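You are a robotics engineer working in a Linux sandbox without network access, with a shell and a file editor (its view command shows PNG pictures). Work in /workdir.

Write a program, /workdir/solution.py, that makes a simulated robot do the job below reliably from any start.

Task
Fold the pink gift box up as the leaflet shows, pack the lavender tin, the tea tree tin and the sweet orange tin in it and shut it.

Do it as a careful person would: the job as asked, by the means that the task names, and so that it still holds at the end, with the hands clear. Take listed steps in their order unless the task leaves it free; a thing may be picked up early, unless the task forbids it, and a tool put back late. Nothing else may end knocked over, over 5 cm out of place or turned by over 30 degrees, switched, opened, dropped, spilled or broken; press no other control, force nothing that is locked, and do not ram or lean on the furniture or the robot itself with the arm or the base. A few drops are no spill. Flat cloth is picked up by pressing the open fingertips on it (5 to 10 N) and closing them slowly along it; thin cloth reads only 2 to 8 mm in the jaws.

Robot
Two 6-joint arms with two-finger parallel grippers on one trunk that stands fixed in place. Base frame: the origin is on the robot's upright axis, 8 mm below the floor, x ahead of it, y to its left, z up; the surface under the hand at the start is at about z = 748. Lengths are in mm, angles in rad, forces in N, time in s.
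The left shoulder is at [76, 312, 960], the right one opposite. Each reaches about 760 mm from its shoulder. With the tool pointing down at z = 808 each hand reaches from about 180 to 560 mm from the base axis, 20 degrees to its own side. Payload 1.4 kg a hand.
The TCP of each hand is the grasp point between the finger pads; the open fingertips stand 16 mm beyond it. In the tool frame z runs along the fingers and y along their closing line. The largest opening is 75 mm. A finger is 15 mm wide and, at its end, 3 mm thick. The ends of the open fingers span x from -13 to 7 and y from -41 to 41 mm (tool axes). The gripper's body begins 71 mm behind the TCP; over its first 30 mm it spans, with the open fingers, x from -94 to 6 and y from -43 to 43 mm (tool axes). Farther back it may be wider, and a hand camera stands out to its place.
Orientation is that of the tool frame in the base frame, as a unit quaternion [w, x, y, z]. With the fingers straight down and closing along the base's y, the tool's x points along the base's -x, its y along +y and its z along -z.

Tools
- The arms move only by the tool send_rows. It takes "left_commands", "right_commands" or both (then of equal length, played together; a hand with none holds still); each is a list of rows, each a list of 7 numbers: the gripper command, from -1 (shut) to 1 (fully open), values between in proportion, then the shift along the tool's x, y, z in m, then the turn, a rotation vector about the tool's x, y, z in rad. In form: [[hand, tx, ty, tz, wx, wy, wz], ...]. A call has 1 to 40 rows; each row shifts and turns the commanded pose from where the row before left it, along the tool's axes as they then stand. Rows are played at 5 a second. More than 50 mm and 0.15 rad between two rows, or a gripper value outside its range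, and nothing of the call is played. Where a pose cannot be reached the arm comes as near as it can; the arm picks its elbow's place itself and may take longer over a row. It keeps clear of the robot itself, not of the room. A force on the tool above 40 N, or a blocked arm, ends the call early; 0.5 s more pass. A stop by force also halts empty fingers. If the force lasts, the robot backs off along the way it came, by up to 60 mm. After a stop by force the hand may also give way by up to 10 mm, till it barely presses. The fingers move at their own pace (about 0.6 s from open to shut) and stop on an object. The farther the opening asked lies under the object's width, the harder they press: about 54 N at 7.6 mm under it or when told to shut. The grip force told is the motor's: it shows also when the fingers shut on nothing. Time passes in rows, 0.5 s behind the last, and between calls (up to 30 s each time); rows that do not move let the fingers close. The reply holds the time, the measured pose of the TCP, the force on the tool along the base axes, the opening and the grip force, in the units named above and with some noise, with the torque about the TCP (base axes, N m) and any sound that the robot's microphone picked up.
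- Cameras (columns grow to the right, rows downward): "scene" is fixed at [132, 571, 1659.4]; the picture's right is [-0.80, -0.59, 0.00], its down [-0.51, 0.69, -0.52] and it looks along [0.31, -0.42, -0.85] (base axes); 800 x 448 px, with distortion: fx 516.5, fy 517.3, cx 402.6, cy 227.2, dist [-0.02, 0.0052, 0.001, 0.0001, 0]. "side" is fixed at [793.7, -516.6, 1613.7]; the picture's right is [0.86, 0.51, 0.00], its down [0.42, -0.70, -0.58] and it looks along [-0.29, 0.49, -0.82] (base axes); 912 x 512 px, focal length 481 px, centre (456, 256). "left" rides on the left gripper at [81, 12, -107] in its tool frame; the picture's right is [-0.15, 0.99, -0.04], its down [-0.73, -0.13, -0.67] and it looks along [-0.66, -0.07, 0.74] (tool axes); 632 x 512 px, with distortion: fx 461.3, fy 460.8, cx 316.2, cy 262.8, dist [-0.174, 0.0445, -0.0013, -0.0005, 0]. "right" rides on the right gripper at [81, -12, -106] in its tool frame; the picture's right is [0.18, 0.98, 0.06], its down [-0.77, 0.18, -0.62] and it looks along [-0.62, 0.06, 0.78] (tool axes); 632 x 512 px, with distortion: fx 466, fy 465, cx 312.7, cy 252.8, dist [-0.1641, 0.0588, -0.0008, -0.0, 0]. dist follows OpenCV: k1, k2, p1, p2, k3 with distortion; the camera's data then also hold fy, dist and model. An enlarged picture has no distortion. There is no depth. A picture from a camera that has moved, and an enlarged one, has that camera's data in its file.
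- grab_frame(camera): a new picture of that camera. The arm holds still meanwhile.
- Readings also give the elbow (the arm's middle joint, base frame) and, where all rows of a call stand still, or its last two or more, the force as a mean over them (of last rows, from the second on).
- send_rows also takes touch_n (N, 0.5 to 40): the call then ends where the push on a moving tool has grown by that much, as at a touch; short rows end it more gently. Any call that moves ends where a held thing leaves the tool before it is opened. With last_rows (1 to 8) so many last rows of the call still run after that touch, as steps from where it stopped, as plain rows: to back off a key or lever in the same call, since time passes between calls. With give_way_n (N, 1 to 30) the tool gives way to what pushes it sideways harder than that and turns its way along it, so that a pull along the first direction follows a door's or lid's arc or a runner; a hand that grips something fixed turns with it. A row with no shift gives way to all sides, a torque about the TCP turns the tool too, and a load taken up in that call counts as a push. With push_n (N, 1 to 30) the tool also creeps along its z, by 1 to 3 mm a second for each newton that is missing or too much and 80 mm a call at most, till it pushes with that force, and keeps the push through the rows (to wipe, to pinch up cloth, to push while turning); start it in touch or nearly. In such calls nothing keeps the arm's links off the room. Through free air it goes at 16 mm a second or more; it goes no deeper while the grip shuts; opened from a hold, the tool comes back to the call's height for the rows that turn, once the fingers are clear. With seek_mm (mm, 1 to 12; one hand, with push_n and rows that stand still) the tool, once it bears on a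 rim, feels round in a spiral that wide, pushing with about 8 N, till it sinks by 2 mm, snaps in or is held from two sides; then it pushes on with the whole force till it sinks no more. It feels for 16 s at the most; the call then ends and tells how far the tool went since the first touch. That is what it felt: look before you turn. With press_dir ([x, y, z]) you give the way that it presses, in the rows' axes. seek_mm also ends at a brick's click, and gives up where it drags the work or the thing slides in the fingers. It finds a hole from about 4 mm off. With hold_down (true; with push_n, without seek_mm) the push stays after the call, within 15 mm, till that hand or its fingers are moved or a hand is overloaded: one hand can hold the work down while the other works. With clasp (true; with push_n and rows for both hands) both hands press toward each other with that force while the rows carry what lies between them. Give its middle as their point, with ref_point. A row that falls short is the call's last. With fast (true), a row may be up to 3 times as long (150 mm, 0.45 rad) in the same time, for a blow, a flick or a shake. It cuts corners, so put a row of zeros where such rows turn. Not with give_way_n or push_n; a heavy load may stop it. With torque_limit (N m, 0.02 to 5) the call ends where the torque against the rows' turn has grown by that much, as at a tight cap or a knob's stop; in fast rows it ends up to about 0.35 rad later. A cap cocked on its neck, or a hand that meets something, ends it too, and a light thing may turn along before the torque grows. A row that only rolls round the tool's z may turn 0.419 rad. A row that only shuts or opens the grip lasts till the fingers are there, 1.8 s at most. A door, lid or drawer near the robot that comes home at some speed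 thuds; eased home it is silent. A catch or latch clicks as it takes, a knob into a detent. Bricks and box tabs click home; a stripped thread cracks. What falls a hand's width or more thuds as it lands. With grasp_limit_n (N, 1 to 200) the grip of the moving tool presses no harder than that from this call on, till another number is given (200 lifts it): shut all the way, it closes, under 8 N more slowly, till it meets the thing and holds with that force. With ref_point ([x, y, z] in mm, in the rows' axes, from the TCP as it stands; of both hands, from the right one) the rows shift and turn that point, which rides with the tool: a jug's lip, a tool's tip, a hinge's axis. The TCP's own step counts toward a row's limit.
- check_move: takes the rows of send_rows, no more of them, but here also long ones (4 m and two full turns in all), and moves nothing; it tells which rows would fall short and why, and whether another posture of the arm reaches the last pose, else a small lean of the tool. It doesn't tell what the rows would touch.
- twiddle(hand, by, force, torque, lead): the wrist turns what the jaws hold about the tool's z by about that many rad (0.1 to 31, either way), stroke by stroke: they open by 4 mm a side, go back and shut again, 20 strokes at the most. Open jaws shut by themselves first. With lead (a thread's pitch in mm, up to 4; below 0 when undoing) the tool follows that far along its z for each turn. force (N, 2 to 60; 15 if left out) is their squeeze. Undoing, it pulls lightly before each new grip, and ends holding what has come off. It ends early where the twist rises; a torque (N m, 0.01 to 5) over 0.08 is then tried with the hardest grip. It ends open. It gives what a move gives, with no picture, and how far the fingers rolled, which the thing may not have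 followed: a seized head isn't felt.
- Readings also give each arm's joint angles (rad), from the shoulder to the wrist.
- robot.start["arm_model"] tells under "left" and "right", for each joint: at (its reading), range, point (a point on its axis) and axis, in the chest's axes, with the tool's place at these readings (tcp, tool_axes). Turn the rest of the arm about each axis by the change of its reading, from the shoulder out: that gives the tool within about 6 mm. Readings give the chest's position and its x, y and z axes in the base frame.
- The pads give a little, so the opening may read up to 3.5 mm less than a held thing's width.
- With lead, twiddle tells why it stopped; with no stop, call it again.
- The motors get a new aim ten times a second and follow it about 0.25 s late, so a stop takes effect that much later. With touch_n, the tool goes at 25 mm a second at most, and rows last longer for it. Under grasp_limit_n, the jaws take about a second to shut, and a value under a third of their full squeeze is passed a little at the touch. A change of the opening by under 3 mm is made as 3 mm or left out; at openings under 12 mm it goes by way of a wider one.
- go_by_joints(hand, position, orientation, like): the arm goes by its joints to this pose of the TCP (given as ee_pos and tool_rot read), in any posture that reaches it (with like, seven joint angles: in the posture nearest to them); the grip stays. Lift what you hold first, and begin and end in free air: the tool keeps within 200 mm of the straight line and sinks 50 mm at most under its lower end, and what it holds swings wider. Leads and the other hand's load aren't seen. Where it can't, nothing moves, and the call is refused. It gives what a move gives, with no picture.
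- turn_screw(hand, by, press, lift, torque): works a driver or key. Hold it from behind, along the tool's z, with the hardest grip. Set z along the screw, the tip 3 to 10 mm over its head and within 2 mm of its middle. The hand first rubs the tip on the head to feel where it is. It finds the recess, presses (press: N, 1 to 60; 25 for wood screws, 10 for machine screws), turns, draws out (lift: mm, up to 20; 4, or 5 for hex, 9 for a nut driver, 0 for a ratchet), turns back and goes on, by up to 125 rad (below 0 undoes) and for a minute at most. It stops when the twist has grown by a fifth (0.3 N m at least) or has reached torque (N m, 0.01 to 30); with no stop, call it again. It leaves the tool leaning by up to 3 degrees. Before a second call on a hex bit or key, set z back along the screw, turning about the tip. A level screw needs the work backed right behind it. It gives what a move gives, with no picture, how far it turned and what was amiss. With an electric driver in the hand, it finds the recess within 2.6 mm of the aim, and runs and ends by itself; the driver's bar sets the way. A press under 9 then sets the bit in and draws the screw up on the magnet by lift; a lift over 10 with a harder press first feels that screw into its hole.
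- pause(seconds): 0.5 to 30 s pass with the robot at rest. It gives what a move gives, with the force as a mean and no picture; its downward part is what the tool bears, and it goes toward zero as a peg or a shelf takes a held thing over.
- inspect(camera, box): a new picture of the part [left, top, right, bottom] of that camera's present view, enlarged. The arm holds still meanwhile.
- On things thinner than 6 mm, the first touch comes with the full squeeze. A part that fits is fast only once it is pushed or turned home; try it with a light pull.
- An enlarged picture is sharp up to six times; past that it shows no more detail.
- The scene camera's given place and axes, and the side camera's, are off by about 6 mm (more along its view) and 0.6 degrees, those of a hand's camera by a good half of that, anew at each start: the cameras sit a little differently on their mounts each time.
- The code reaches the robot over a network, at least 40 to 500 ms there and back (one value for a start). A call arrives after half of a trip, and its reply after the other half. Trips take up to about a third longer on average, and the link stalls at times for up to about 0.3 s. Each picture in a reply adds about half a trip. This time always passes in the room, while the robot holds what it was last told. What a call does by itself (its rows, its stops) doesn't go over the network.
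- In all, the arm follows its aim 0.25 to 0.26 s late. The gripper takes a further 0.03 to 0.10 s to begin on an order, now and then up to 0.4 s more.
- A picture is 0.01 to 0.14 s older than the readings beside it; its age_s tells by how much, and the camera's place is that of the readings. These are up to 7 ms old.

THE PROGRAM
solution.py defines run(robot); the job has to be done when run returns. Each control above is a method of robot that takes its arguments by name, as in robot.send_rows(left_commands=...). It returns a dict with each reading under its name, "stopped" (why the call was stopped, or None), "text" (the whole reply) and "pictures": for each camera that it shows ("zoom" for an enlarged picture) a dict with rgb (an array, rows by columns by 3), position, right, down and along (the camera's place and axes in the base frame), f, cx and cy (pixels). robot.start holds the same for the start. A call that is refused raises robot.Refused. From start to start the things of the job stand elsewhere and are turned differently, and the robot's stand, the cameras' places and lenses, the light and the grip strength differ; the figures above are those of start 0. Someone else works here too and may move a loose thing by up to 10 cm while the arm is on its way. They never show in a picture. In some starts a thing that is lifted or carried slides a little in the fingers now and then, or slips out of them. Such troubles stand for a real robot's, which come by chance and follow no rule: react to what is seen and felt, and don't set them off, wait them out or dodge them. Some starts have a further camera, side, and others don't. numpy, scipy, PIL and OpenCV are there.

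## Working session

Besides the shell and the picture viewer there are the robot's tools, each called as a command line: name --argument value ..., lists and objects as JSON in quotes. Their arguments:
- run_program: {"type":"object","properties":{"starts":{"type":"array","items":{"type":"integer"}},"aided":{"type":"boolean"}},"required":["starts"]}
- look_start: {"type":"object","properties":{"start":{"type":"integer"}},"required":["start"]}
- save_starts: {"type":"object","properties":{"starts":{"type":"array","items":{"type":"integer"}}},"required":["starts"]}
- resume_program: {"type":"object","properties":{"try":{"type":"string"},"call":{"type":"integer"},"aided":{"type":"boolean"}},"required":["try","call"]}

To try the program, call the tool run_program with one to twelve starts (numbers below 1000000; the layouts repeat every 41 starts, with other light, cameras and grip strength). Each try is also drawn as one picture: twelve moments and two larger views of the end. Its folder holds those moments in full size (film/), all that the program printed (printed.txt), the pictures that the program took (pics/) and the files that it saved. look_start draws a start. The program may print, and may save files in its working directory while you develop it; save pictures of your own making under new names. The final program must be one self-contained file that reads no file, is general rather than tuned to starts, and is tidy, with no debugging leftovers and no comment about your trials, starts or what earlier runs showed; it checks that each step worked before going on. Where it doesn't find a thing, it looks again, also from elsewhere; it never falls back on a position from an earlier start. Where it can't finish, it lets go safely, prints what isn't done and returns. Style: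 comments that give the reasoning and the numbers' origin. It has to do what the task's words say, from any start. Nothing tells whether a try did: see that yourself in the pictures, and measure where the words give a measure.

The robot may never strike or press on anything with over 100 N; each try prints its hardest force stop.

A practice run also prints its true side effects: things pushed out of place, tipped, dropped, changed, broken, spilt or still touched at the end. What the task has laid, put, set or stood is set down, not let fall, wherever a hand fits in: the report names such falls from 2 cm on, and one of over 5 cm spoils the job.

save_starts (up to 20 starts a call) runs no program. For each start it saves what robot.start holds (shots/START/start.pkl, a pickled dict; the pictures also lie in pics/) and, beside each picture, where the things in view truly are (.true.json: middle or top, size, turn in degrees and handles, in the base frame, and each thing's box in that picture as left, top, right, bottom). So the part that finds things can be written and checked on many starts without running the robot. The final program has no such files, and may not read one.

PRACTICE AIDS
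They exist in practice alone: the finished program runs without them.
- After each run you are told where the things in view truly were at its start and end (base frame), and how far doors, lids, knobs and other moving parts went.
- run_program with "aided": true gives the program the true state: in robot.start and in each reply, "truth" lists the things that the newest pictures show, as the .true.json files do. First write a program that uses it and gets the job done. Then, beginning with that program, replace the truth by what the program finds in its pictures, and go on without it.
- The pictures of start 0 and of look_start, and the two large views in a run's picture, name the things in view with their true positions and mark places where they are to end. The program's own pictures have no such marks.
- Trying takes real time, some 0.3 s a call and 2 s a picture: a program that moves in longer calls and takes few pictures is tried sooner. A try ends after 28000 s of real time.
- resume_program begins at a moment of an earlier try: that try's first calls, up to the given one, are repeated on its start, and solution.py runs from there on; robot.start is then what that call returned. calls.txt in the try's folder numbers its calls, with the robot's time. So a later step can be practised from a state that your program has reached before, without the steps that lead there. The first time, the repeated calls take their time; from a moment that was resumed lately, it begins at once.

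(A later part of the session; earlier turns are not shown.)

```bash
cd /workdir && cat src/35_edges.py src/40_arm.py
```

```text
def edge_geometry(belief, x):
    """Cut-edge points in the base frame, with their outward normals and their panels' normals."""
    origin, turn = belief.box_pose(x)
    poses = panel_poses(belief.angles(x))
    R = (turn @ np.array([poses[name][0] for name in NAMES]))[EDGE_OWNERS]
    t = (np.array([poses[name][1] for name in NAMES]) @ turn.T + origin)[EDGE_OWNERS]
    return (np.einsum("nij,nj->ni", R, EDGE_POINTS) + t,
            np.einsum("nij,nj->ni", R, EDGE_NORMALS), R[:, :, 2])


def best_match(A, offsets, tries, rng):
    """Pick for each edge point one of its candidate offsets so that all agree with A @ z.

    z has a unit normal prior. The search anneals from several draws of that prior and returns
    the chosen offsets with their weights (near 1: agrees, near 0: hidden or mismatched).
    """
    U, S, _ = np.linalg.svd(A, full_matrices=False)
    A = (U * S)[:, S > 0.3]
    rows, best = np.arange(len(A)), None
    reach = np.linalg.norm(A, axis=1)
    for attempt in range(tries):
        z = rng.normal(size=A.shape[1]) * (attempt > 0)
        for share in np.r_[np.geomspace(0.8, 0.02, 11), 0, 0]:
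            scale = 0.7 + share * reach
            chosen = offsets[rows, np.abs(offsets - (A @ z)[:, None]).argmin(1)]
            weight = 1 / (1 + ((chosen - A @ z) / (2 * scale)) ** 2) ** 2
            weighted = A * (weight / scale ** 2)[:, None]
            z = np.linalg.solve(weighted.T @ A + np.eye(len(z)), weighted.T @ chosen)
        score = weight.sum() - z @ z / 2
        if best is None or score > best[0]:
            best = score, chosen, weight
    return best[1:]


def align(view, index, outline, contrast, noise, least):
    """Update the belief so that a model's edges lie on the picture's.

    outline(x) gives the edges' pixels at the state x, the pixels of points a little outside
    them, of points a little along them, and which of them can be seen. contrast(grid, seen)
    scores the places on a line across each edge. Returns each edge point's agreement; with
    less than `least` of it in all, the belief stays as it was.
    """
    belief = view.belief
    index = index[np.diag(belief.P)[index] > 1e-12]
    values, vectors = np.linalg.eigh(belief.P[np.ix_(index, index)])
    root = vectors * np.sqrt(np.maximum(values, 0))
    rng = np.random.default_rng(0)
    before, x = (belief.x, belief.P), belief.x
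    for stage in range(3):
        pixels, outside, along, seen = outline(x)
        across = unit(along - pixels) @ [[0, 1], [-1, 0]]
        across *= np.where(np.sum(across * (outside - pixels), 1) < 0, -1, 1)[:, None]
        seen = seen() & view.inside(pixels, -30 if stage == 0 else 3)
        agreement = np.zeros(len(pixels))
        if seen.sum() < least:
            break
        J = belief.jacobian(lambda x: np.sum(outline(x)[0] * across, 1)[seen], x, index)
        reach = int(min(70, 5 + 3 * np.linalg.norm(J @ root, axis=1).max()) if stage == 0 else 12 / stage)
        steps = np.arange(-reach - 4, reach + 4.1, 0.5)
        grid = pixels[seen, None] + across[seen, None] * steps[:, None]
        score = contrast(grid, seen) * view.inside(grid)
        left, middle, right = score[:, :-2], score[:, 1:-1], score[:, 2:]
        peak = (middle > left) & (middle >= right) & (middle > 1)
        place = steps[1:-1] + 0.25 * (right - left) / np.maximum(2 * middle - left - right, 1e-6)
        strongest = np.argsort(-middle * peak, axis=1)[:, :4]
        offsets = np.take_along_axis(np.where(peak, place, 1e3), strongest, 1)
        belief.x, belief.P = before
        chosen, agreement[seen] = best_match(J @ root, offsets + (J @ (x - belief.x)[index])[:, None],
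                                             12 if stage == 0 else 1, rng)
        belief.update(index, J, chosen, noise / np.sqrt(agreement[seen] + 1e-12))
        x = belief.x
    view.matched = pixels[seen], agreement[seen]  # DEV
    if agreement.sum() < least:
        belief.x, belief.P = before
        agreement[:] = 0
    return agreement


def fall(image, grid):
    """How much the image drops from inside to outside at each place of the grid's rows."""
    profile = cv2.GaussianBlur(sample(image, grid), (13, 1), 2.2)
    drop = np.zeros_like(profile)
    drop[:, 3:-3] = profile[:, :-6] - profile[:, 6:]
    return drop


# One finger's outline as its camera sees it (tool frame, y from the pad outward).
FINGER_OUTLINE = np.array([[7, 23.9, -50], [7, 7.9, -11.5], [7, 3.15, 16], [7, 0.4, 16],
                           [-6.8, 0.4, 16], [-39, 0.4, -31]])


def fit_fingers(view, opening):
    """Correct a hand camera's place by where the black fingers show in its picture."""
    points, along = [], []
    for a, b, count in zip(FINGER_OUTLINE, FINGER_OUTLINE[1:], (6, 8, 3, 5, 8)):
        points += list(a + np.linspace(0, 1, count + 4)[2:-2, None] * (b - a))
        along += [unit(b - a)] * count
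    points = np.array(points) + [0, opening / 2, 0]
    points, along = np.r_[points, points * [1, -1, 1]], np.r_[along, np.multiply(along, [-1, 1, -1])]

    def outline(x):
        pixels, ahead = view.pixels(np.array([points, points + along]), view.mount(x))
        return pixels, pixels + (ahead - pixels) @ [[0, 1], [-1, 0]], ahead, lambda: True

    dark = -view.smooth.max(2)
    return align(view, view.belief.at[view.camera, "camera"], outline,
                 lambda grid, _: fall(dark, grid) / 25, 1.2, 0.6 * len(points)).any()


def fit_box(view):
    """Correct the belief by the box's cut edges; returns how many edge points agree."""
    belief = view.belief
    belief.reset(belief.at["shake"], 0, [0.4] * 3 + [0.0012] * 3)
    pink = pinkness(view.smooth)
    dark = cv2.dilate(cv2.erode((view.smooth.mean(2) < 55).astype(np.uint8), np.ones((11, 11))),
                      np.ones((19, 19))).astype(np.float32)

    def outline(x):
        points, normals, faces = edge_geometry(belief, x)
        points = points + SKIN * faces
        return (*view.pixels(points + [0 * normals, normals, np.cross(normals, faces)], view.pose(x)),
                lambda: True)

    return align(view, np.r_[view.index, belief.at["box"], belief.at["creases"]], outline,
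                 lambda grid, _: fall(pink, grid) / 0.06 * (sample(dark, grid) < 0.5), 1.0, 25).sum()


# ---------------------------------------------------------------------------
# Moving the arms
# ---------------------------------------------------------------------------

STIFFNESS = np.array([80, 80, 80, 10, 10, 10]) * 1e3    # N mm per rad, from pressing on the table
STICTION = np.array([4, 14, 9, 8, 9, 7]) * 1e-3         # rad that each joint trails its command
FLEX = 0.085            # the gears give by this share of what the motors do, unseen by the readings
FULL_OPENING = 75.0


def quaternion(R):
    vector = rotvec(R)
    angle = np.linalg.norm(vector)
    return [float(v) for v in np.r_[np.cos(angle / 2), np.sin(angle / 2) * unit(vector)]]


class Arm:
    """One arm: its readings, the pose last commanded, and paths turned into rows."""

    def __init__(self, belief, hand, start):
        self.belief, self.hand, self.chain = belief, hand, belief.chains[hand]
        self.read(start)
        self.command = self.q.copy()        # joints of the commanded pose
        self.goal = self.q.copy()           # joints that this command is meant to give
        self.heading = np.zeros(6)          # which way each joint last moved, -1 to 1
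        self.droop = np.zeros(6)            # what each joint has been found to fall short by
        self.force = np.zeros(3)            # what the fingertip is told to press with
        self.bearing = 0.0                  # where between the fingers, along the tool's y
        self.grip = FULL_OPENING
        picture = start["pictures"][hand]
        p, R = self.chain.forward(self.q)
        axes = np.array([picture[key] for key in ("right", "down", "along")]).T
        self.mount = R.T @ (picture["position"] - p), R.T @ axes

    def read(self, reply):
        q = self.chain.from_reading(reply[self.hand + "_joint angles"])
        # The angles are rounded to 1 mrad, the position more finely: let it correct them.
        J = self.chain.tip_jacobian(q)
        miss = reply[self.hand + "_ee_pos"] - self.chain.forward(q)[0]
        self.q = q + J @ np.linalg.solve(J.T @ J + 1e4 * np.eye(3), miss)
        self.opening = reply[self.hand + "_opening"]
        self.squeeze = reply[self.hand + "_grasp_force"]

    def give(self, q, force):
        """How far the motors lag their command while the fingertip presses with that force."""
        J = self.chain.tip_jacobian(q, self.bearing)
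        return (J @ np.asarray(force, float)[..., None])[..., 0] / STIFFNESS

    def slack(self):
        """True less read angles from the load, and from 0.15 degrees of play in the first gear."""
        return self.heading * [-0.0026, 0, 0, 0, 0, 0] - FLEX * self.give(self.q, self.force)

    def pose(self, q=None):
        """True fingertip and tool axes, by default as now read."""
        p, R = self.belief.tool_pose(self.hand, self.q + self.slack() if q is None else q)
        return p + R @ TIP, R

    def loaded(self, q, force):
        """The command under which the fingertip, held at joints q, presses with that force."""
        return q + (1 + FLEX) * self.give(q, force)

    def joints(self, tips, axes):
        return self.belief.joints_for(self.hand, np.asarray(tips, float), np.asarray(axes))

    def rest(self):
        """Joint angles that fold the arm away to its own side, with the hand high up."""
        return np.array([0.35 * np.sign(self.chain.base[1]), 0.0, 1.75, 1.25, 0.0, 0.0])

    def line(self, poses, step=15.0):
        """Joint goals, one a row, along straight lines through these (fingertip, axes) poses."""
        tips, axes = [], []
        tip, R = self.pose(self.goal)
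        for next_tip, next_R in poses:
            turn = rotvec(next_R @ R.T)
            count = int(np.ceil(max(np.linalg.norm(next_tip - tip), 170 * np.linalg.norm(turn), 0.1) / step))
            for share in np.arange(1, count + 1) / count:
                tips.append(tip + share * (next_tip - tip))
                axes.append(rot(share * turn) @ R)
            tip, R = next_tip, next_R
        goals, room = self.joints(tips, axes)
        if room.min() < -0.02:
            raise Failed(f"the {self.hand} hand cannot reach along its way")
        return goals

    def swing(self, goal):
        """Joint goals straight to the given one, eased at both ends."""
        coarse = self.chain.forward(np.linspace(self.goal, goal, 9))
        length = max(np.linalg.norm(np.diff(coarse[0], axis=0), axis=1).sum() / 26,
                     sum(np.linalg.norm(rotvec(b @ a.T)) for a, b in zip(coarse[1], coarse[1][1:])) / 0.085)
        share = np.linspace(0, 1, int(length) + 3)[1:, None]
        return self.goal + share ** 2 * (3 - 2 * share) * (goal - self.goal)

    def rows(self, goal, force, grip):
        """Rows that lead the soft joints to the goal, ahead by their friction and load."""
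        self.heading = np.clip(self.heading + (goal - self.goal) / 0.003, -1, 1)
        self.goal, self.force, self.grip = goal, force, float(grip)
        command = self.loaded(goal, force) + STICTION * self.heading + self.droop
        return self.rows_to(np.clip(command, self.chain.low + 0.03, self.chain.high - 0.03))

    def steps(self, goals, forces=None, grips=None):
        """(joint goal, fingertip force, opening) for each row; the last two stay if not given."""
        return list(zip(goals, np.broadcast_to(self.force if forces is None else forces, (len(goals), 3)),
                        np.broadcast_to(self.grip if grips is None else grips, len(goals))))

    def relax(self):
        self.command, self.goal, self.force = self.q.copy(), self.q.copy(), np.zeros(3)

    def rows_to(self, command):
        (p, next_p), (R, next_R) = self.chain.forward(np.array([self.command, command]))
        shift, turn = R.T @ (next_p - p), rotvec(R.T @ next_R)
        if np.linalg.norm(shift) > 48 or np.linalg.norm(turn) > 0.145:      # a row's limits
            return self.rows_to((self.command + command) / 2) + self.rows_to(command)
        self.command = command
        return [[2 * self.grip / FULL_OPENING - 1, *map(float, shift / 1000), *map(float, turn)]]


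class Rig:
    """Both arms and the cameras, with the belief that they feed."""

    def __init__(self, robot):
        self.robot = robot
        self.belief = Belief(robot.start)
        self.arms = {hand: Arm(self.belief, hand, robot.start) for hand in HANDS}
        self.left, self.right = self.arms["left"], self.arms["right"]
        self.heard = ""

    def other(self, arm):
        return self.left if arm is self.right else self.right

    def take(self, reply):
        for arm in self.arms.values():
            arm.read(reply)
        self.heard += reply["text"]

    def play(self, steps, **options):
        """Run the steps of one arm, or equally many of both at once."""
        done, slips, count = 0, 0, min(map(len, steps.values()))
        while done < count:
            before = {arm: dict(vars(arm)) for arm in steps}
            rows, reached = {arm.hand + "_commands": [] for arm in steps}, []
            while done < count and len(reached) < 33:   # a step may take several of the 40 rows
                parts = [arm.rows(*steps[arm][done]) for arm in steps]
                done += 1
                reached += [done] * max(map(len, parts))
                for own, part in zip(rows.values(), parts):
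                    own += part + [part[-1][:1] + [0.0] * 6] * (len(reached) - len(own) - len(part))
            # A row that falls short would shift all later ones, so none may.
            verdict = self.robot.check_move(**rows)["text"]
            if "would fall short" in verdict:
                for arm, state in before.items():
                    vars(arm).update(state)
                raise Failed(verdict)
            reply = self.robot.send_rows(**rows, **options)
            self.take(reply)
            if reply["stopped"] or "out of reach" in reply["text"]:
                for arm in steps:
                    arm.relax()
                # Card that comes off one finger in the course of a fold ends a call too.
                slip = re.search(r"stopped in row (\d+).*left the tool", reply["text"])
                if not slip or slips > 10:
                    raise Failed(reply["stopped"] or "an arm fell short")
                done = min(reached[min(int(slip[1]), len(reached)) - 1], count - 1)
                slips += 1

    def anchor(self, arm):
        """Rows are relative, so tell the robot outright which pose they are to count from."""
        p, R = arm.chain.forward(arm.q)
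        arm.relax()
        self.take(self.robot.go_by_joints(hand=arm.hand, position=[float(v) for v in p],
                                          orientation=quaternion(R)))

    def move(self, arm, goals, forces=None, grips=None, **options):
        self.play({arm: arm.steps(goals, forces, grips)}, **options)

    def travel(self, arm, goals):
        """A move that ends in free air, where any miss tells how the joints droop."""
        self.move(arm, goals, np.zeros(3))
        if np.linalg.norm(arm.pose()[0] - arm.pose(arm.goal)[0]) > 14:
            raise Failed(f"the {arm.hand} hand has met something")
        arm.droop = arm.droop + 0.3 * np.clip(arm.goal - arm.q, -0.008, 0.008)

    def view(self, camera):
        picture = self.robot.grab_frame(camera=camera)["pictures"][camera]
        return View(self.belief, camera, picture, self.arms.get(camera))
```

```bash
cd /workdir && cat src/50_plan.py src/55_look.py
```

```text
# ---------------------------------------------------------------------------
# Choosing how to hold a hand
# ---------------------------------------------------------------------------

# Balls (x, y, z, radius) that cover the arm, fitted to where check_move reports a meeting.
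TOOL_BALLS = np.array(
    [[-8, 0, -18, 14], [-12, 0, -45, 20], [-50, 0, -55, 18], [-44, 0, -110, 32], [-44, 0, -143, 28],
     [-44, 0, -169, 35], [86, 0, -112, 24], [45, 0, -114, 10]]
    + [[x, y, -80, 14] for x in (-6, -44, -84) for y in (-32, 32)]
    + [[x, y, -60, 16] for x in (-8, -80) for y in (-14, 14)], float)
FINGER_BALLS = np.r_[np.zeros((len(TOOL_BALLS) - 4, 3)), [-Y, Y, -Y, Y]] / 2    # shift per mm of opening
WRIST_BALLS = np.array([[-70, 0, -3, 48], [-45, 0, -41, 28], [0, 0, -72, 51]], float)
FOREARM_BALLS = np.array([[0, 0, 0, 54], [-52, 0, 25, 56], [-55, 0, 85, 44], [-58, 0, 140, 38],
                          [-60, 0, 195, 40]], float)
RADII = np.r_[np.r_[TOOL_BALLS, WRIST_BALLS, FOREARM_BALLS][:, 3], 50]       # the last: upper arm
SHELF_FRONT, SHELF_LOW, SHELF_HIGH = 162, 777, 858      # the robot's own base plate


def balls(chain, q, opening):
    """Middles of the balls at joint angles q."""
    p, R = chain.forward(q)
    links = chain.links(q)
    fore, wrist = (about(2, q[..., 0]) @ about(1, q[..., 1:last].sum(-1)) for last in (3, 4))
    return np.concatenate([p[..., None, :] + (TOOL_BALLS[:, :3] + opening * FINGER_BALLS) @ R.swapaxes(-1, -2),
                           links[..., 3:, :] + WRIST_BALLS[:, :3] @ wrist.swapaxes(-1, -2),
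                           links[..., 1:2, :] + FOREARM_BALLS[:, :3] @ fore.swapaxes(-1, -2),
                           0.3 * links[..., :1, :] + 0.7 * links[..., 1:2, :]], axis=-2)


def arm_gap(first, second):
    """Least distance between two arms' balls."""
    square = ((first ** 2).sum(-1)[..., None] + (second ** 2).sum(-1)[..., None, :]
              - 2 * first @ second.swapaxes(-1, -2))
    return (np.sqrt(np.maximum(square, 0)) - RADII[:, None] - RADII).min((-1, -2))


def shelf_gap(centres):
    height = np.maximum(np.maximum(centres[..., 2] - SHELF_HIGH, SHELF_LOW - centres[..., 2]), 0)
    return (np.hypot(np.maximum(centres[..., 0] - SHELF_FRONT, 0), height) - RADII).min(-1)


def hand_gap(points, tips, axes, opening=0.0):
    """Least distance from the points to the hand, for each pose of its fingertip."""
    local = (points - tips[..., None, :]).astype(np.float32) @ axes.astype(np.float32)
    x, y, back = local[..., 0], np.abs(local[..., 1]), -local[..., 2]
    thickness = np.clip(0.415 * back - 3.5, 3.1 + 0.175 * back, 24)
    finger = np.max([-back, back - 90, x - 7, -0.83 * (x + 7 + 0.68 * back),
                     opening / 2 - y - 50 * (opening == 0), 0.95 * (y - opening / 2 - thickness)], axis=0)
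    body = np.max([72 - back, back - 215, x - 7, -94 - x, y - 43], axis=0)
    camera = np.sqrt((x - 86) ** 2 + y ** 2 + (back - 128) ** 2) - 26
    return np.minimum(np.minimum(finger, body), camera).min(-1)


def standing(axes):
    """From the shut fingertips' lowest corner to their middle."""
    return (axes @ (np.clip(5 * axes[..., 2, :], -1, 1) * [7, 3.1, 0])[..., None])[..., 0]


def leeway(arm, tips, axes, forces=np.zeros(3), opening=0.0):
    """Room (mm) that poses leave to the joints' limits, the shelf and the table; and their balls.

    The robot checks the commanded pose, which a pressing arm lags well behind, so both count.
    """
    q, room = arm.joints(tips, axes)
    command = arm.loaded(q, forces)
    chain = arm.chain
    room = np.minimum(room, np.minimum(command - chain.low + [0, 0, 0.1, 0, 0, 0], chain.high - command).min(-1))
    centres = balls(chain, np.stack([q, command], axis=-2), opening)
    above = (centres[..., 0, 3:, 2] - RADII[3:]).min(-1) - arm.belief.table()
    return np.min([250 * room - 8, shelf_gap(centres).min(-1) - 6, above - 8], axis=0), centres


def orientations(directions, rolls, spread):
    """Tool axes spread evenly over the ways of pointing down, to a lean whose cosine is 1 - spread."""
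    number = np.arange(directions)[:, None]
    tilt, heading = np.arccos(1 - spread * number / directions), number * np.pi * (3 - 5 ** 0.5)
    roll = np.arange(rolls) * 2 * np.pi / rolls
    return (about(2, heading) @ about(1, np.pi - tilt) @ about(2, roll + heading)).reshape(-1, 3, 3)


# A finger that is pressed down while it leans far onto its back digs into the card.
ORIENTATIONS = np.array([axes for axes in orientations(70, 12, 0.58) if abs(axes[2, 1]) < 0.6])
HOVER = 115.0           # fingertips travel this high over the table


def free_height(belief):
    return max(belief.table() + HOVER, belief.card()[:, 2].max() + 30)


def hover(arm, tip, axes):
    """A place in free air over the tip, drawn in towards the arm as far as its reach needs."""
    inward = unit((arm.chain.base - tip) * [1, 1, 0])
    top = max(free_height(arm.belief), tip[2] + 20)
    shifts = np.array([0, 15, -15, 30, -30, 45, 60, 80])
    places = np.r_[tip[:2], top] + shifts[:, None] * inward
    return places[np.argmax(np.minimum(leeway(arm, places, axes)[0], 25) - 0.1 * np.abs(shifts))]


def swing_gap(rig, arm, first, last):
    """Least room on a swing from one set of joint angles to another."""
    q = np.linspace(first, last, 14)
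    p, axes = rig.belief.tool_pose(arm.hand, q)
    tips, centres, other = p + axes @ TIP, balls(arm.chain, q, arm.grip), rig.other(arm)
    others = balls(other.chain, np.array([other.goal, other.command]), other.grip)
    return min(arm_gap(centres[:, None], others).min(), shelf_gap(centres).min(),
               hand_gap(rig.belief.card(), tips, axes, arm.grip).min(),
               tips[:, 2].min() - rig.belief.table() - 70)


def swing_to(rig, arm, goal):
    """Take a hand from free air to these joint angles, by a detour where the way is tight."""
    middle = (arm.goal + goal) / 2
    routes = [[goal], [middle - [0, 0.25, 0, 0, 0, 0], goal], [(middle + arm.rest()) / 2, goal],
              [arm.rest(), goal]]
    gaps = [min(swing_gap(rig, arm, a, b) for a, b in zip([arm.goal] + route, route)) for route in routes]
    for stop in routes[np.argmax(np.minimum(gaps, 25) - np.arange(len(routes)))]:
        rig.travel(arm, arm.swing(stop))


def rise(rig, arm):
    """Lift a hand straight off the work and on into free air."""
    tip, axes = arm.pose(arm.goal)
    top = hover(arm, tip, axes)
    if top[2] > tip[2] + 21:
        halfway = tip + (top - tip) * [0.25, 0.25, 0.5]
        rig.travel(arm, arm.line([(halfway, axes), (top, axes)]))


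def come_over(rig, arm, tip, axes, opening=0.0):
    rise(rig, arm)
    arm.grip = opening
    swing_to(rig, arm, arm.joints(hover(arm, tip, axes), axes)[0])


def sink(rig, arm, tip, axes):
    """Lower a hand that hovers over the tip, slowing down at the end."""
    top = arm.pose(arm.goal)[0]
    way = [tip + (top - tip) * [0.25, 0.25, 0.5], tip + 5 * Z, tip]
    rig.travel(arm, arm.line([(place, axes) for place in way]))


def park(rig, arm):
    rise(rig, arm)
    if np.abs(arm.goal - arm.rest()).max() > 0.1:
        swing_to(rig, arm, arm.rest())


def shut(rig, arm, force):
    """Close the fingers, which is slow under a limit, until they press."""
    for _ in range(6):
        rig.move(arm, [arm.goal], None, 0.0, grasp_limit_n=force)
        if arm.squeeze > 0.4 * force or arm.opening < 1:
            return


def land(rig, arm, tip, axes):
    """Set the fingers down in this pose. Returns False if there is nothing to stand on."""
    goals = arm.line([(tip, axes)], 3.5)
    rig.move(arm, np.r_[goals, goals[-1:]], np.r_[np.zeros((len(goals), 3)), [-2.5 * Z]])
    softness = arm.chain.tip_jacobian(arm.goal)[:, 2] @ arm.give(arm.goal, Z)    # mm per N in free air
    for force in (5, 7.5):
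        height = arm.pose()[0][2]
        rig.move(arm, [arm.goal], -force * Z)
        if height - arm.pose()[0][2] < 0.25 * 2.5 * softness:
            arm.goal = arm.q + arm.slack()
            rig.belief.touched(arm.hand, arm.goal, tip[2] - rig.belief.table())
            return True
    return False


class Holds:
    """The best few hundred ways for an arm to press on one of these spots, clear of the card."""

    def __init__(self, arm, spots, prices, card):
        tips = spots[:, None] + standing(ORIENTATIONS)
        reach = arm.joints(tips, ORIENTATIONS)[1]
        spot, turn = np.nonzero(reach >= min(0.08, reach.max()))
        tips, axes = tips[spot, turn], ORIENTATIONS[turn]
        room, centres = leeway(arm, tips, axes, -HOLD * Z)
        card = card[card[:, 2] > arm.belief.table() + 25][::2]
        if len(card):
            room = np.minimum(room, 2 * hand_gap(card, tips, axes) - 10)
        price = prices[spot] + 12 * (1 + axes[:, 2, 2])     # an upright hand presses more truly
        order = np.argsort(price - worth(room))
        good = max(np.sum(room > 5), 50)
        keep = order[:good:1 + good // 400]
        self.spot, self.axes, self.room, self.price, self.centres = (
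            part[keep] for part in (spot, axes, room, price, centres.astype(np.float32)))

    def best(self, others):
        """Score, spot number and axes of the hold that best keeps off the other arm's balls."""
        room = self.room
        for other in others.astype(np.float32):
            room = np.minimum(room, arm_gap(self.centres, other).min(-1) - 12)
        score = worth(room) - self.price
        return score.max(), self.spot[score.argmax()], self.axes[score.argmax()]


def worth(room):
    """Room counts fully up to 15 mm and hardly beyond 40; a lack of it counts tenfold."""
    return np.interp(room, [-1000, 0, 15, 40], [-10000, 0, 15, 22])


def hold(rig, arm, spot, axes, force):
    """Press the box onto the table with the shut fingers."""
    come_over(rig, arm, rig.belief.on_panel("floor", spot), axes)
    glance(rig, arm)
    tip = rig.belief.on_panel("floor", spot) + standing(axes)
    sink(rig, arm, tip + 12 * Z, axes)
    if not land(rig, arm, tip, axes):
        raise Failed("the box was not under the holding hand")
    rig.move(arm, [arm.goal] * 3, np.outer([0.5, 0.75, 1], -force * Z))
    rig.belief.nudged(2.0)


def let_go(rig, arm):
    """Take the push off a hand, so that it does not spring, and lift it."""
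    rig.move(arm, [arm.goal] * 3, np.outer([0.6, 0.25, 0], arm.force))
    rise(rig, arm)


# ---------------------------------------------------------------------------
# Looking
# ---------------------------------------------------------------------------

def find_box(view):
    """Search a whole picture for the box, folded as it is believed to be, and note its place."""
    belief, cell, half = view.belief, 7, 46
    pink, valid = view.from_above(pinkness(view.smooth), cell)
    if valid.sum() < 500:
        return False
    valid = valid.astype(np.float32)
    pink = np.clip(pink, *np.percentile(pink[valid > 0], [20, 97])).astype(np.float32) * valid
    ray, poses, best = belief.box_pose()[0] - view.pose()[0], panel_poses(belief.angles()), (0, None)
    for yaw in rad(np.arange(0, 360, 4)):
        shape = np.zeros((2 * half + 1,) * 2, np.float32)
        for name, (R, t) in poses.items():
            corners = (PANELS[name].outline @ R[:, :2].T + t) @ about(2, yaw).T
            corners = (corners - np.outer(corners[:, 2], ray / ray[2]))[:, 1::-1] / cell + half
            cv2.fillPoly(shape, [np.round(corners).astype(np.int32)], 1)
        # The correlation of the box's outline with pinkness, over the cells in view around it.
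        around = cv2.dilate(shape, np.ones((9, 9)))
        inner, whole, inner_sum, whole_sum, squares = (
            cv2.filter2D(image, -1, kernel, borderType=cv2.BORDER_CONSTANT) for image, kernel in
            ((valid, shape), (valid + 1e-4, around), (pink, shape), (pink, around), (pink ** 2, around)))
        spread = (inner - inner ** 2 / whole + 30) * (squares - whole_sum ** 2 / whole + 3)
        score = (inner_sum - inner * whole_sum / whole) / np.sqrt(np.maximum(spread, 1))
        if score.max() > best[0]:
            best = score.max(), np.r_[CORNER + cell * np.array(np.unravel_index(score.argmax(), score.shape)), yaw]
    P('find', view.camera, best)  # DEV
    if best[0] < 0.6:
        return False
    before, index = (belief.x.copy(), belief.P.copy()), np.r_[view.index, belief.at["box"]]
    belief.reset(belief.at["box"][[0, 1, 3]], best[1], [200, 200, 1])

    def in_camera(x):
        """The search gives the place only relative to this camera, whose own is uncertain."""
        (position, axes), (origin, turn) = view.pose(x), belief.box_pose(x)
        ray = axes @ aim
        miss = origin - position - ray * (origin - position)[2] / ray[2]
        return np.r_[miss[:2], axes @ heading @ turn[:, 1]]

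    position, axes = view.pose()
    aim, heading = (belief.box_pose()[0] - position) @ axes, belief.box_pose()[1][:, 0] @ axes
    belief.update(index, belief.jacobian(in_camera, belief.x, index), np.zeros(3), [5, 5, 0.04])
    if fit_box(view) < 40:
        belief.x, belief.P = before
        return False
    return True


def glance(rig, arm):
    """Look at the box from where the hand is; returns how many edge points agree."""
    return fit_box(rig.view(arm.hand))


def look_at(rig, arm, target, distance, direction=-Z, shun=()):
    """Take a picture of the target from about that direction, in a posture unlike the shunned ones."""
    position, lens = arm.mount
    axes = orientations(110, 16, 0.75)
    rays = axes @ lens @ unit([0, -0.18, 1])        # the fingers hide the picture's lower half
    tips = target - distance * rays + axes @ (TIP - position)
    (q, _), (room, centres), other = arm.joints(tips, axes), leeway(arm, tips, axes), rig.other(arm)
    room = np.min([room, arm_gap(centres, balls(other.chain, other.goal, other.grip)) - 20,
                   tips[:, 2] - free_height(rig.belief)], axis=0)
    price = np.arccos(np.clip(rays @ unit(direction), -1, 1)) + 0.1 * np.linalg.norm(q - arm.goal, axis=1)
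    if len(shun):
        price = 5 * np.maximum(price, 0.9) - np.linalg.norm((q[:, None] - shun) * [1, 1, 1, 1, 1, 0.5], axis=2).min(1)
    rise(rig, arm)
    swing_to(rig, arm, q[np.argmax(worth(room) - 25 * price)])
    return rig.view(arm.hand)


def search_box(rig):
    """Find the box with the fixed camera, or else by looking over the table with the hands."""
    for arm in rig.arms.values():
        park(rig, arm)
    if find_box(rig.view("scene")):
        return
    for arm, spot in SWEEP:
        arm = rig.arms[arm]
        park(rig, rig.other(arm))
        if find_box(look_at(rig, arm, np.r_[spot, rig.belief.table()], 430)):
            return
    raise Failed("the box is nowhere to be seen")


# Places to look at that together cover the table within reach.
SWEEP = [("right", (420, -200)), ("right", (420, -420)), ("left", (440, 60)), ("left", (440, 300))]


def calibrate(rig):
    """Learn both arms' errors from pictures of the flat blank, whose shape is known."""
    views = []
    for arm in (rig.right, rig.left):
        park(rig, rig.other(arm))
        postures = []
        for distance in (400, 330, 300, 280, 280):
            views.append(look_at(rig, arm, rig.belief.on_panel("floor", 30 * Y), distance, shun=postures))
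            postures.append(arm.goal)
            n = fit_box(views[-1])
            P(arm.hand, int(n), len(views[-1].matched[1]), np.degrees(arm.goal))  # DEV
        views += [look_at(rig, arm, np.r_[spot, rig.belief.table()], 430) for hand, spot in SWEEP if hand == arm.hand]
    return views
```

```bash
cd /workdir && cat src/60_fold.py src/65_push.py src/70_front.py src/75_carry.py
```

```text
# ---------------------------------------------------------------------------
# Folding a panel up from the table with one hand
#
# The card springs back to 0.58 of a fold's angle beyond the first 15 degrees. A panel that is
# to stand upright by itself therefore has to be folded right over and pressed flat.
# ---------------------------------------------------------------------------

PRESS = 24.0            # N; with a friction of 0.5, finger and table then each bear 12 N sideways
LEVEL = rad(-2)         # the lean at which one open finger is on the card, the other on the table
LEAN = rad(40)          # leaning farther, the inner fingertip digs into the card


def sprung(angle):
    return 0.64 * (angle - rad(12))


def carried(name):
    """The panel and all that hang on it."""
    return [name] + [child for other in CREASES if PANELS[other].parent == name
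                     for child in carried(other)]


class Straddle:
    """Hand poses with one finger on either side of a crease that lies on the table.

    Places are complex numbers: outward from the crease, and up. A positive lean tips the hand
    inward, `pitch` tips it along the crease, and `roll` is the side that its camera is on.
    """

    def __init__(self, arm, name, along, roll, pitch=0.0):
        self.arm, self.name, self.panel = arm, name, PANELS[name]
        self.origin = self.panel.pivot + along * np.abs(self.panel.axis)
        self.upright = rot(self.panel.outward * pitch) @ frame(-Z, roll * self.panel.axis)
        self.outer = self.upright[:, 1] @ self.panel.outward    # the outer finger's side in the tool
        outline = self.panel.outline.astype(np.float32)
        self.depth = max(depth for depth in np.arange(38, 51, 0.25) if cv2.pointPolygonTest(
            outline, tuple((self.origin + depth * self.panel.outward)[:2]), False) >= 0)

    def edge(self, angles=None):
        R, t = panel_poses({**self.arm.belief.angles(), **(angles or {})})[self.name]
        edge = R @ (self.origin + self.depth * self.panel.outward) + t - self.origin
        return edge @ self.panel.outward + 1j * edge[2]

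    def force(self, inward, down):
        return -inward * self.arm.belief.box_pose()[1] @ self.panel.outward - down * Z

    def pose(self, place, lean, aside=0.0):
        """The middle between the fingertips lies `aside` from the place, towards the outer one."""
        origin, turn = self.arm.belief.box_pose()
        axes = turn @ rot(self.panel.axis * lean) @ self.upright
        point = self.origin + place.real * self.panel.outward + place.imag * Z
        corner = 7 * np.clip(5 * self.upright[2, 0], -1, 1)     # a pitched finger touches with this
        return origin + turn @ point + axes @ [-corner, self.outer * aside, 0], axes

    def heeled(self, lean, opening):
        """The pose with the inner fingertip on its spot."""
        return self.pose(SKIN * 1j - self.heel, lean, opening / 2)

    def stroke(self, leans):
        """Poses that turn about the inner fingertip while the outer pad carries the edge."""
        edge = self.edge()
        heel = self.heel = min(FULL_OPENING - 5 - edge.real, self.depth - 2.5)
        poses = [self.heeled(LEVEL, FULL_OPENING)]
        for lean in leans:
            crease = heel * np.exp(-1j * (lean - LEVEL))
            span = crease.real + np.sqrt(max(self.depth ** 2 - (edge.imag - crease.imag) ** 2, 0))
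            poses.append(self.heeled(lean, span))
        return poses

    def room(self):
        """Room for prying, to the robot's own limits and to the card that already stands."""
        tips, axes = map(np.array, zip(*self.stroke([LEAN / 2, LEAN]) + [self.heeled(LEAN, 15)]))
        belief = self.arm.belief
        card = belief.card([name for name in NAMES if name not in carried(self.name)])
        card = card[card[:, 2] > belief.table() + 12]
        room = leeway(self.arm, tips, axes, -PRESS * Z, FULL_OPENING)[0].min()
        if len(card):
            room = min([room] + [2 * hand_gap(card, *self.heeled(lean, opening), opening) for lean, opening
                                 in ((LEVEL, FULL_OPENING), (LEAN, FULL_OPENING), (LEAN, 20))])
        return room


def pry(rig, hand, angle, dwell=0):
    """Raise a panel's edge: no finger fits under flat card, so friction has to lift it.

    The inner finger presses the neighbouring panel down, the outer one squeezes the cut edge,
    and the hand tips inward.
    """
    arm = hand.arm
    tip, axes = hand.stroke([])[0]
    sink(rig, arm, tip + 12 * Z, axes)
    if not land(rig, arm, tip, axes):
        raise Failed(f"there is nothing under the {hand.name}")
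    miss = arm.pose()[0] - tip
    poses = [(tip + miss, axes) for tip, axes in hand.stroke(np.linspace(LEVEL, LEAN, 9))[1:]]
    arm.bearing = -28 * hand.outer          # leaves an eighth of the push on the outer finger
    rig.move(arm, [arm.goal] * 3, np.outer([0.5, 0.75, 1], -PRESS * Z))
    arm.grip = min(hand.heel * np.sin(angle) / np.sin(angle - LEAN + LEVEL), 38)
    rig.move(arm, arm.line(poses[:1] * 4), hand.force(6.5, PRESS), grasp_limit_n=13)
    arm.bearing = -42 * hand.outer          # beyond the inner finger, to lift with the outer one
    rig.move(arm, arm.line(poses[1:], 10), hand.force(6.5, PRESS - 2))
    if dwell:
        rig.take(rig.robot.pause(seconds=dwell))
        S(rig, "dwell")  # DEV
    # Open and come upright about the inner fingertip, which would drag the card if it moved.
    openings = np.r_[np.linspace(arm.opening, FULL_OPENING, 5)[1:], [FULL_OPENING] * 5]
    leans = np.r_[[LEAN] * 3, np.linspace(LEAN, rad(8), 6)]
    miss = arm.pose()[0] - hand.heeled(LEAN, arm.opening)[0]
    tips, axes = zip(*map(hand.heeled, leans, openings))
    arm.bearing = -33 * hand.outer
    rig.move(arm, arm.joints(tips + miss, axes)[0], np.outer([15] + [10] * 6 + [5, 0], -Z), openings)
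    arm.bearing = 0.0
    rig.belief.reset(rig.belief.crease(hand.name), np.angle(hand.edge()) + rad(25), rad(20))
    rig.belief.nudged(5.0)


def grid(xs, ys):
    """Spots on the inner face of the flat blank."""
    return np.array([[x, y, SKIN] for x in xs for y in ys], float)


# ---------------------------------------------------------------------------
# Folds that take both hands: one holds the box down, the other pushes
# ---------------------------------------------------------------------------

HOLD = 20.0             # N


class Way:
    """A hand's path: fingertips, tool axes and forces, with a price for what speaks against it."""

    def __init__(self, arm, poses, forces, price=0.0, opening=0.0):
        self.arm, self.price, self.opening = arm, price, opening
        self.tips, self.axes = map(np.array, zip(*poses))
        self.forces = np.broadcast_to(forces, self.tips.shape)

    def __getitem__(self, part):
        return Way(self.arm, zip(self.tips[part], self.axes[part]), self.forces[part], self.price,
                   self.opening[part] if np.ndim(self.opening) else self.opening)

    def room(self):
        return leeway(self.arm, self.tips, self.axes, self.forces, np.max(self.opening))


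def plan_pair(rig, ways, spots, prices, card):
    """Choose one of the ways and a hold for the other hand: score, the way's number, spot, axes."""
    rooms = [way.room() for way in ways]
    scores = np.array([worth(room.min()) - way.price for way, (room, _) in zip(ways, rooms)])
    best = -np.inf, None, None, None
    for arm in {way.arm for way in ways}:
        places = rig.belief.on_panel("floor", spots)
        across = 0.03 * places[:, 1] * np.sign(arm.chain.base[1])       # arms had better not cross
        holds = Holds(rig.other(arm), places, prices + across - across.min(), card)
        for number in [n for n in np.argsort(-scores) if ways[n].arm is arm][:10]:
            way, centres = ways[number], rooms[number][1]
            if scores[number] + worth(np.inf) < best[0]:
                break
            ends = np.c_[way.tips[[0, -1], :2], [rig.belief.table() + HOVER] * 2]
            score, spot, axes = holds.best(np.r_[centres[np.linspace(0, len(centres) - 1, 6).astype(int)],
                                                 leeway(arm, ends, way.axes[[0, -1]])[1]])
            if scores[number] + score > best[0]:
                best = scores[number] + score, number, spots[spot], axes
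    return best


def shove(rig, arm, goals, forces, grips=None, counter=0.5, **options):
    """Move a pushing hand, while the holding one counters that share of its level force."""
    holder = rig.other(arm)
    forces = np.broadcast_to(forces, (len(goals), 3))
    back = holder.force * Z - forces * [counter, counter, 0]
    rig.play({arm: arm.steps(goals, forces, grips), holder: holder.steps([holder.goal] * len(goals), back)},
             **options)


def follow(rig, way, **options):
    shove(rig, way.arm, way.arm.joints(way.tips, way.axes)[0], way.forces,
          way.opening if np.ndim(way.opening) else None, **options)


def ear_way(belief, name, arm, roll, pitch, angles):
    """The way of a hand that pinches an ear from above and turns it about its crease.

    The folded side is softer than the ear's fresh crease, so a mere push would only tip it.
    It is held a little outward, which lifts the ear's lower edge clear of the floor.
    """
    panel, side = PANELS[name], PANELS[PANELS[name].parent]
    spot = side.pivot + 31 * side.outward + panel.pivot + 46 * panel.outward
    axes = about(2, pitch) @ frame(-side.outward, roll * panel.outward)
    poses = [belief.panel_pose(name, {panel.parent: rad(87), name: angle}) for angle in angles]
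    return Way(arm, [(R @ spot + t, R @ axes) for R, t in poses], np.zeros(3), 10 * abs(pitch))


def fold_ear(rig, name):
    belief = rig.belief
    now = belief.angles()[name]
    angles = np.linspace(now, rad(158), 19)
    choices, ways = [], []
    for choice in itertools.product(rig.arms.values(), (1, -1), rad([-24, -12, 0, 12, 24])):
        free = ear_way(belief, name, *choice, angles).room()[0] > 5
        first = np.argmax(free)         # wide jaws catch an ear that is up to 25 degrees behind
        last = first + np.argmin(np.r_[free[first:], False]) - 1
        if angles[first] < now + rad(25) and last > first + 4:
            choices.append((*choice, angles[first:last + 1]))
            ways.append(ear_way(belief, name, *choices[-1]))
            ways[-1].price += 30 * min(angles[-1] - angles[last], 0.3) + 10 * (angles[first] - angles[last])
    card = np.concatenate([belief.card()] + [belief.card([name], {name: angle}) for angle in angles[::6]])
    spots = grid((-70, -35, 0, 35, 70), (-145, -85, 0, 85, 150))
    score, number, spot, axes = plan_pair(rig, ways, spots, 0.02 * np.abs(spots[:, 0]), card)
    arm, roll, pitch, angles = choices[number]
    park(rig, arm)
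    hold(rig, rig.other(arm), spot, axes, 12)
    come_over(rig, arm, ways[number].tips[0], ways[number].axes[0], 32 + 80 * (angles[0] - now))
    glance(rig, arm)
    back = np.linspace(angles[-1], max(sprung(angles[-1]), angles[0]), 7)
    way = ear_way(belief, name, arm, roll, pitch, np.r_[angles, [angles[-1]] * 12, back])
    sink(rig, arm, way.tips[0], way.axes[0])
    shut(rig, arm, 15)
    follow(rig, way)
    rig.move(arm, [arm.goal], None, 22.0)
    belief.reset(belief.crease(name), back[-1], rad(10))
    park(rig, arm)
    let_go(rig, rig.other(arm))


def roll_way(arm, along, roll, pitch):
    """The way of a hand that pushes the front up, over the ears and down inside."""
    hand, lean, angles = Straddle(arm, "front", along, roll, pitch), rad(-25), arm.belief.angles()
    wall, top, inner = TOP_Y - WALL_Y, INNER_Y - TOP_Y, Straddle(arm, "inner", along, roll).depth
    edge = np.exp(1j * np.cumsum([angles[name] for name in ("front", "top", "inner")])) @ [wall, top, inner]
    upright, lever, steps = rad(88), inner - 14, []

    def add(place, lean, opening, push):
        """The inner finger's tip is at the place."""
        steps.append((hand.pose(place, lean, opening / 2), hand.force(-push.real, -push.imag), opening))

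    def under(edge):
        """Where the fingertip is when the edge lies on the finger's back."""
        reach = min(15, edge.imag - 4)
        return edge + (3.1 + 0.175 * reach - 1j * reach) * np.exp(1j * lean)

    def on_inner(angle, lever):
        """A place on the inner wall's outer face, with the front wall upright."""
        return (wall * np.exp(1j * upright) + top * np.exp(1j * min(angle - 0.35, np.pi))
                + (lever - 1j * SKIN) * np.exp(1j * angle))

    def push(angle, force):
        """A wall pushed past upright levers the ears inward, under the inner wall.

        So the finger pulls towards the crease as far as its friction allows.
        """
        return force * (1j - min(1 / np.tan(angle - upright), 0.4)) * np.exp(1j * angle)

    # The lowest crease has the longest lever, so the whole front rises until it meets the sides.
    add(under(edge) + 10, lean, 0, 0j)
    add(under(edge) + 3, lean, 0, 0j)
    add(under(edge), lean, 0, -3 + 0j)
    add(under(edge), lean, 0, -6 + 0j)
    for angle in np.linspace(np.angle(edge), rad(100), 17)[1:]:
        out = np.exp(1j * angle)
        add(under(np.interp(angle, [np.angle(edge), 1], [abs(edge), min(abs(edge), inner + 49)]) * out), lean,
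            np.interp(angle, [1, 1.7], [0, 60]), (2.5j - np.clip(3 / np.tan(angle + 0.2), 1, 6)) * out)
    # Then the outer finger comes down behind the wall, and the two close on it.
    for angle in rad(np.r_[130:205:7.5, 205:270:10]):
        place = on_inner(angle, lever)
        behind = np.interp(angle, rad([170, 210, 240]), [14, 4, SKIN]) + 30j - place
        back = np.clip(np.angle(behind), lean, 0)
        add(place, back, max(behind.real / np.cos(back), 60 * (angle < 3)),
            push(angle, 7.5) if angle < np.pi else -8j * np.cos(angle - 3.5))
    poses, forces, openings = zip(*steps)
    return Way(arm, poses, forces, 15 * abs(pitch) + 0.03 * abs(along), np.array(openings))


def roll_front(rig):
    belief = rig.belief
    choices = list(itertools.product(rig.arms.values(), (-55, -20, 20, 55), (1, -1), rad([-30, -15, 0, 15, 30])))
    ways = [roll_way(*choice) for choice in choices]
    card = np.r_[belief.card(), belief.card(["inner"], dict(front=np.pi / 2, top=np.pi / 2, inner=0))]
    spots = grid((-55, -28, 0, 28, 55), (8, 22))
    score, number, spot, axes = plan_pair(rig, ways, spots, 0.02 * np.abs(spots[:, 0]), card)
    arm = ways[number].arm
    park(rig, arm)
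    hold(rig, rig.other(arm), spot, axes, HOLD)
    come_over(rig, arm, ways[number].tips[0], ways[number].axes[0])
    glance(rig, arm)
    way = roll_way(*choices[number])
    sink(rig, arm, way.tips[0], way.axes[0])
    follow(rig, way, grasp_limit_n=200)
    rig.move(arm, [arm.goal] * 3, -4 * Z, 0.0, grasp_limit_n=20)
    return arm


def carry_way(hand, goal):
    """The way of a hand that holds a standing wall by its top and slides the box to (x, y, yaw)."""
    belief = hand.arm.belief
    angle, origin = belief.angles()[hand.name], belief.box_pose()[0]
    middle = (INNER_Y - TOP_Y) / 2 if hand.name == "front" else 0.0
    tip, axes = hand.pose(30 * np.exp(1j * angle) - middle, angle - np.pi / 2)
    shift, turn = np.r_[goal[:2] - origin[:2], 0], wrap(goal[2] - belief.x[belief.at["box"][3]])
    shares = np.linspace(0, 1, 5 + int((np.linalg.norm(shift) + 200 * abs(turn)) / 8))
    poses = [(origin + share * shift + about(2, share * turn) @ (tip - origin), about(2, share * turn) @ axes)
             for share in shares ** 2 * (3 - 2 * shares)]
    return Way(hand.arm, poses, np.zeros(3), 12 * (1 + axes[2, 2]), 30.0)


def carry(rig, names, goal):
    belief = rig.belief
    hands = [Straddle(*choice) for choice in itertools.product(
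        rig.arms.values(), names, (-25, 0, 25), (1, -1), rad([-30, -15, 0, 15, 30]))]

    def score(hand):
        way = carry_way(hand, goal)
        card = belief.card([name for name in NAMES if name not in carried(hand.name)[:3 if hand.name == "front" else 1]])
        return worth(min(way.room()[0].min(), 2 * hand_gap(card, way.tips[0], way.axes[0], 30))) - way.price

    hand = max(hands, key=score)
    P('carry', hand.arm.hand, score(hand))  # DEV
    arm, way = hand.arm, carry_way(hand, goal)
    park(rig, rig.other(arm))
    come_over(rig, arm, way.tips[0], way.axes[0], way.opening)
    glance(rig, arm)
    way = carry_way(hand, goal)
    sink(rig, arm, way.tips[0], way.axes[0])
    shut(rig, arm, 18)
    rig.move(arm, arm.joints(way.tips + 2 * Z, way.axes)[0])
    rig.move(arm, [arm.goal], None, way.opening)
    belief.x[belief.at["box"][[0, 1, 3]]] = goal
    belief.nudged(6.0)
    rise(rig, arm)
```

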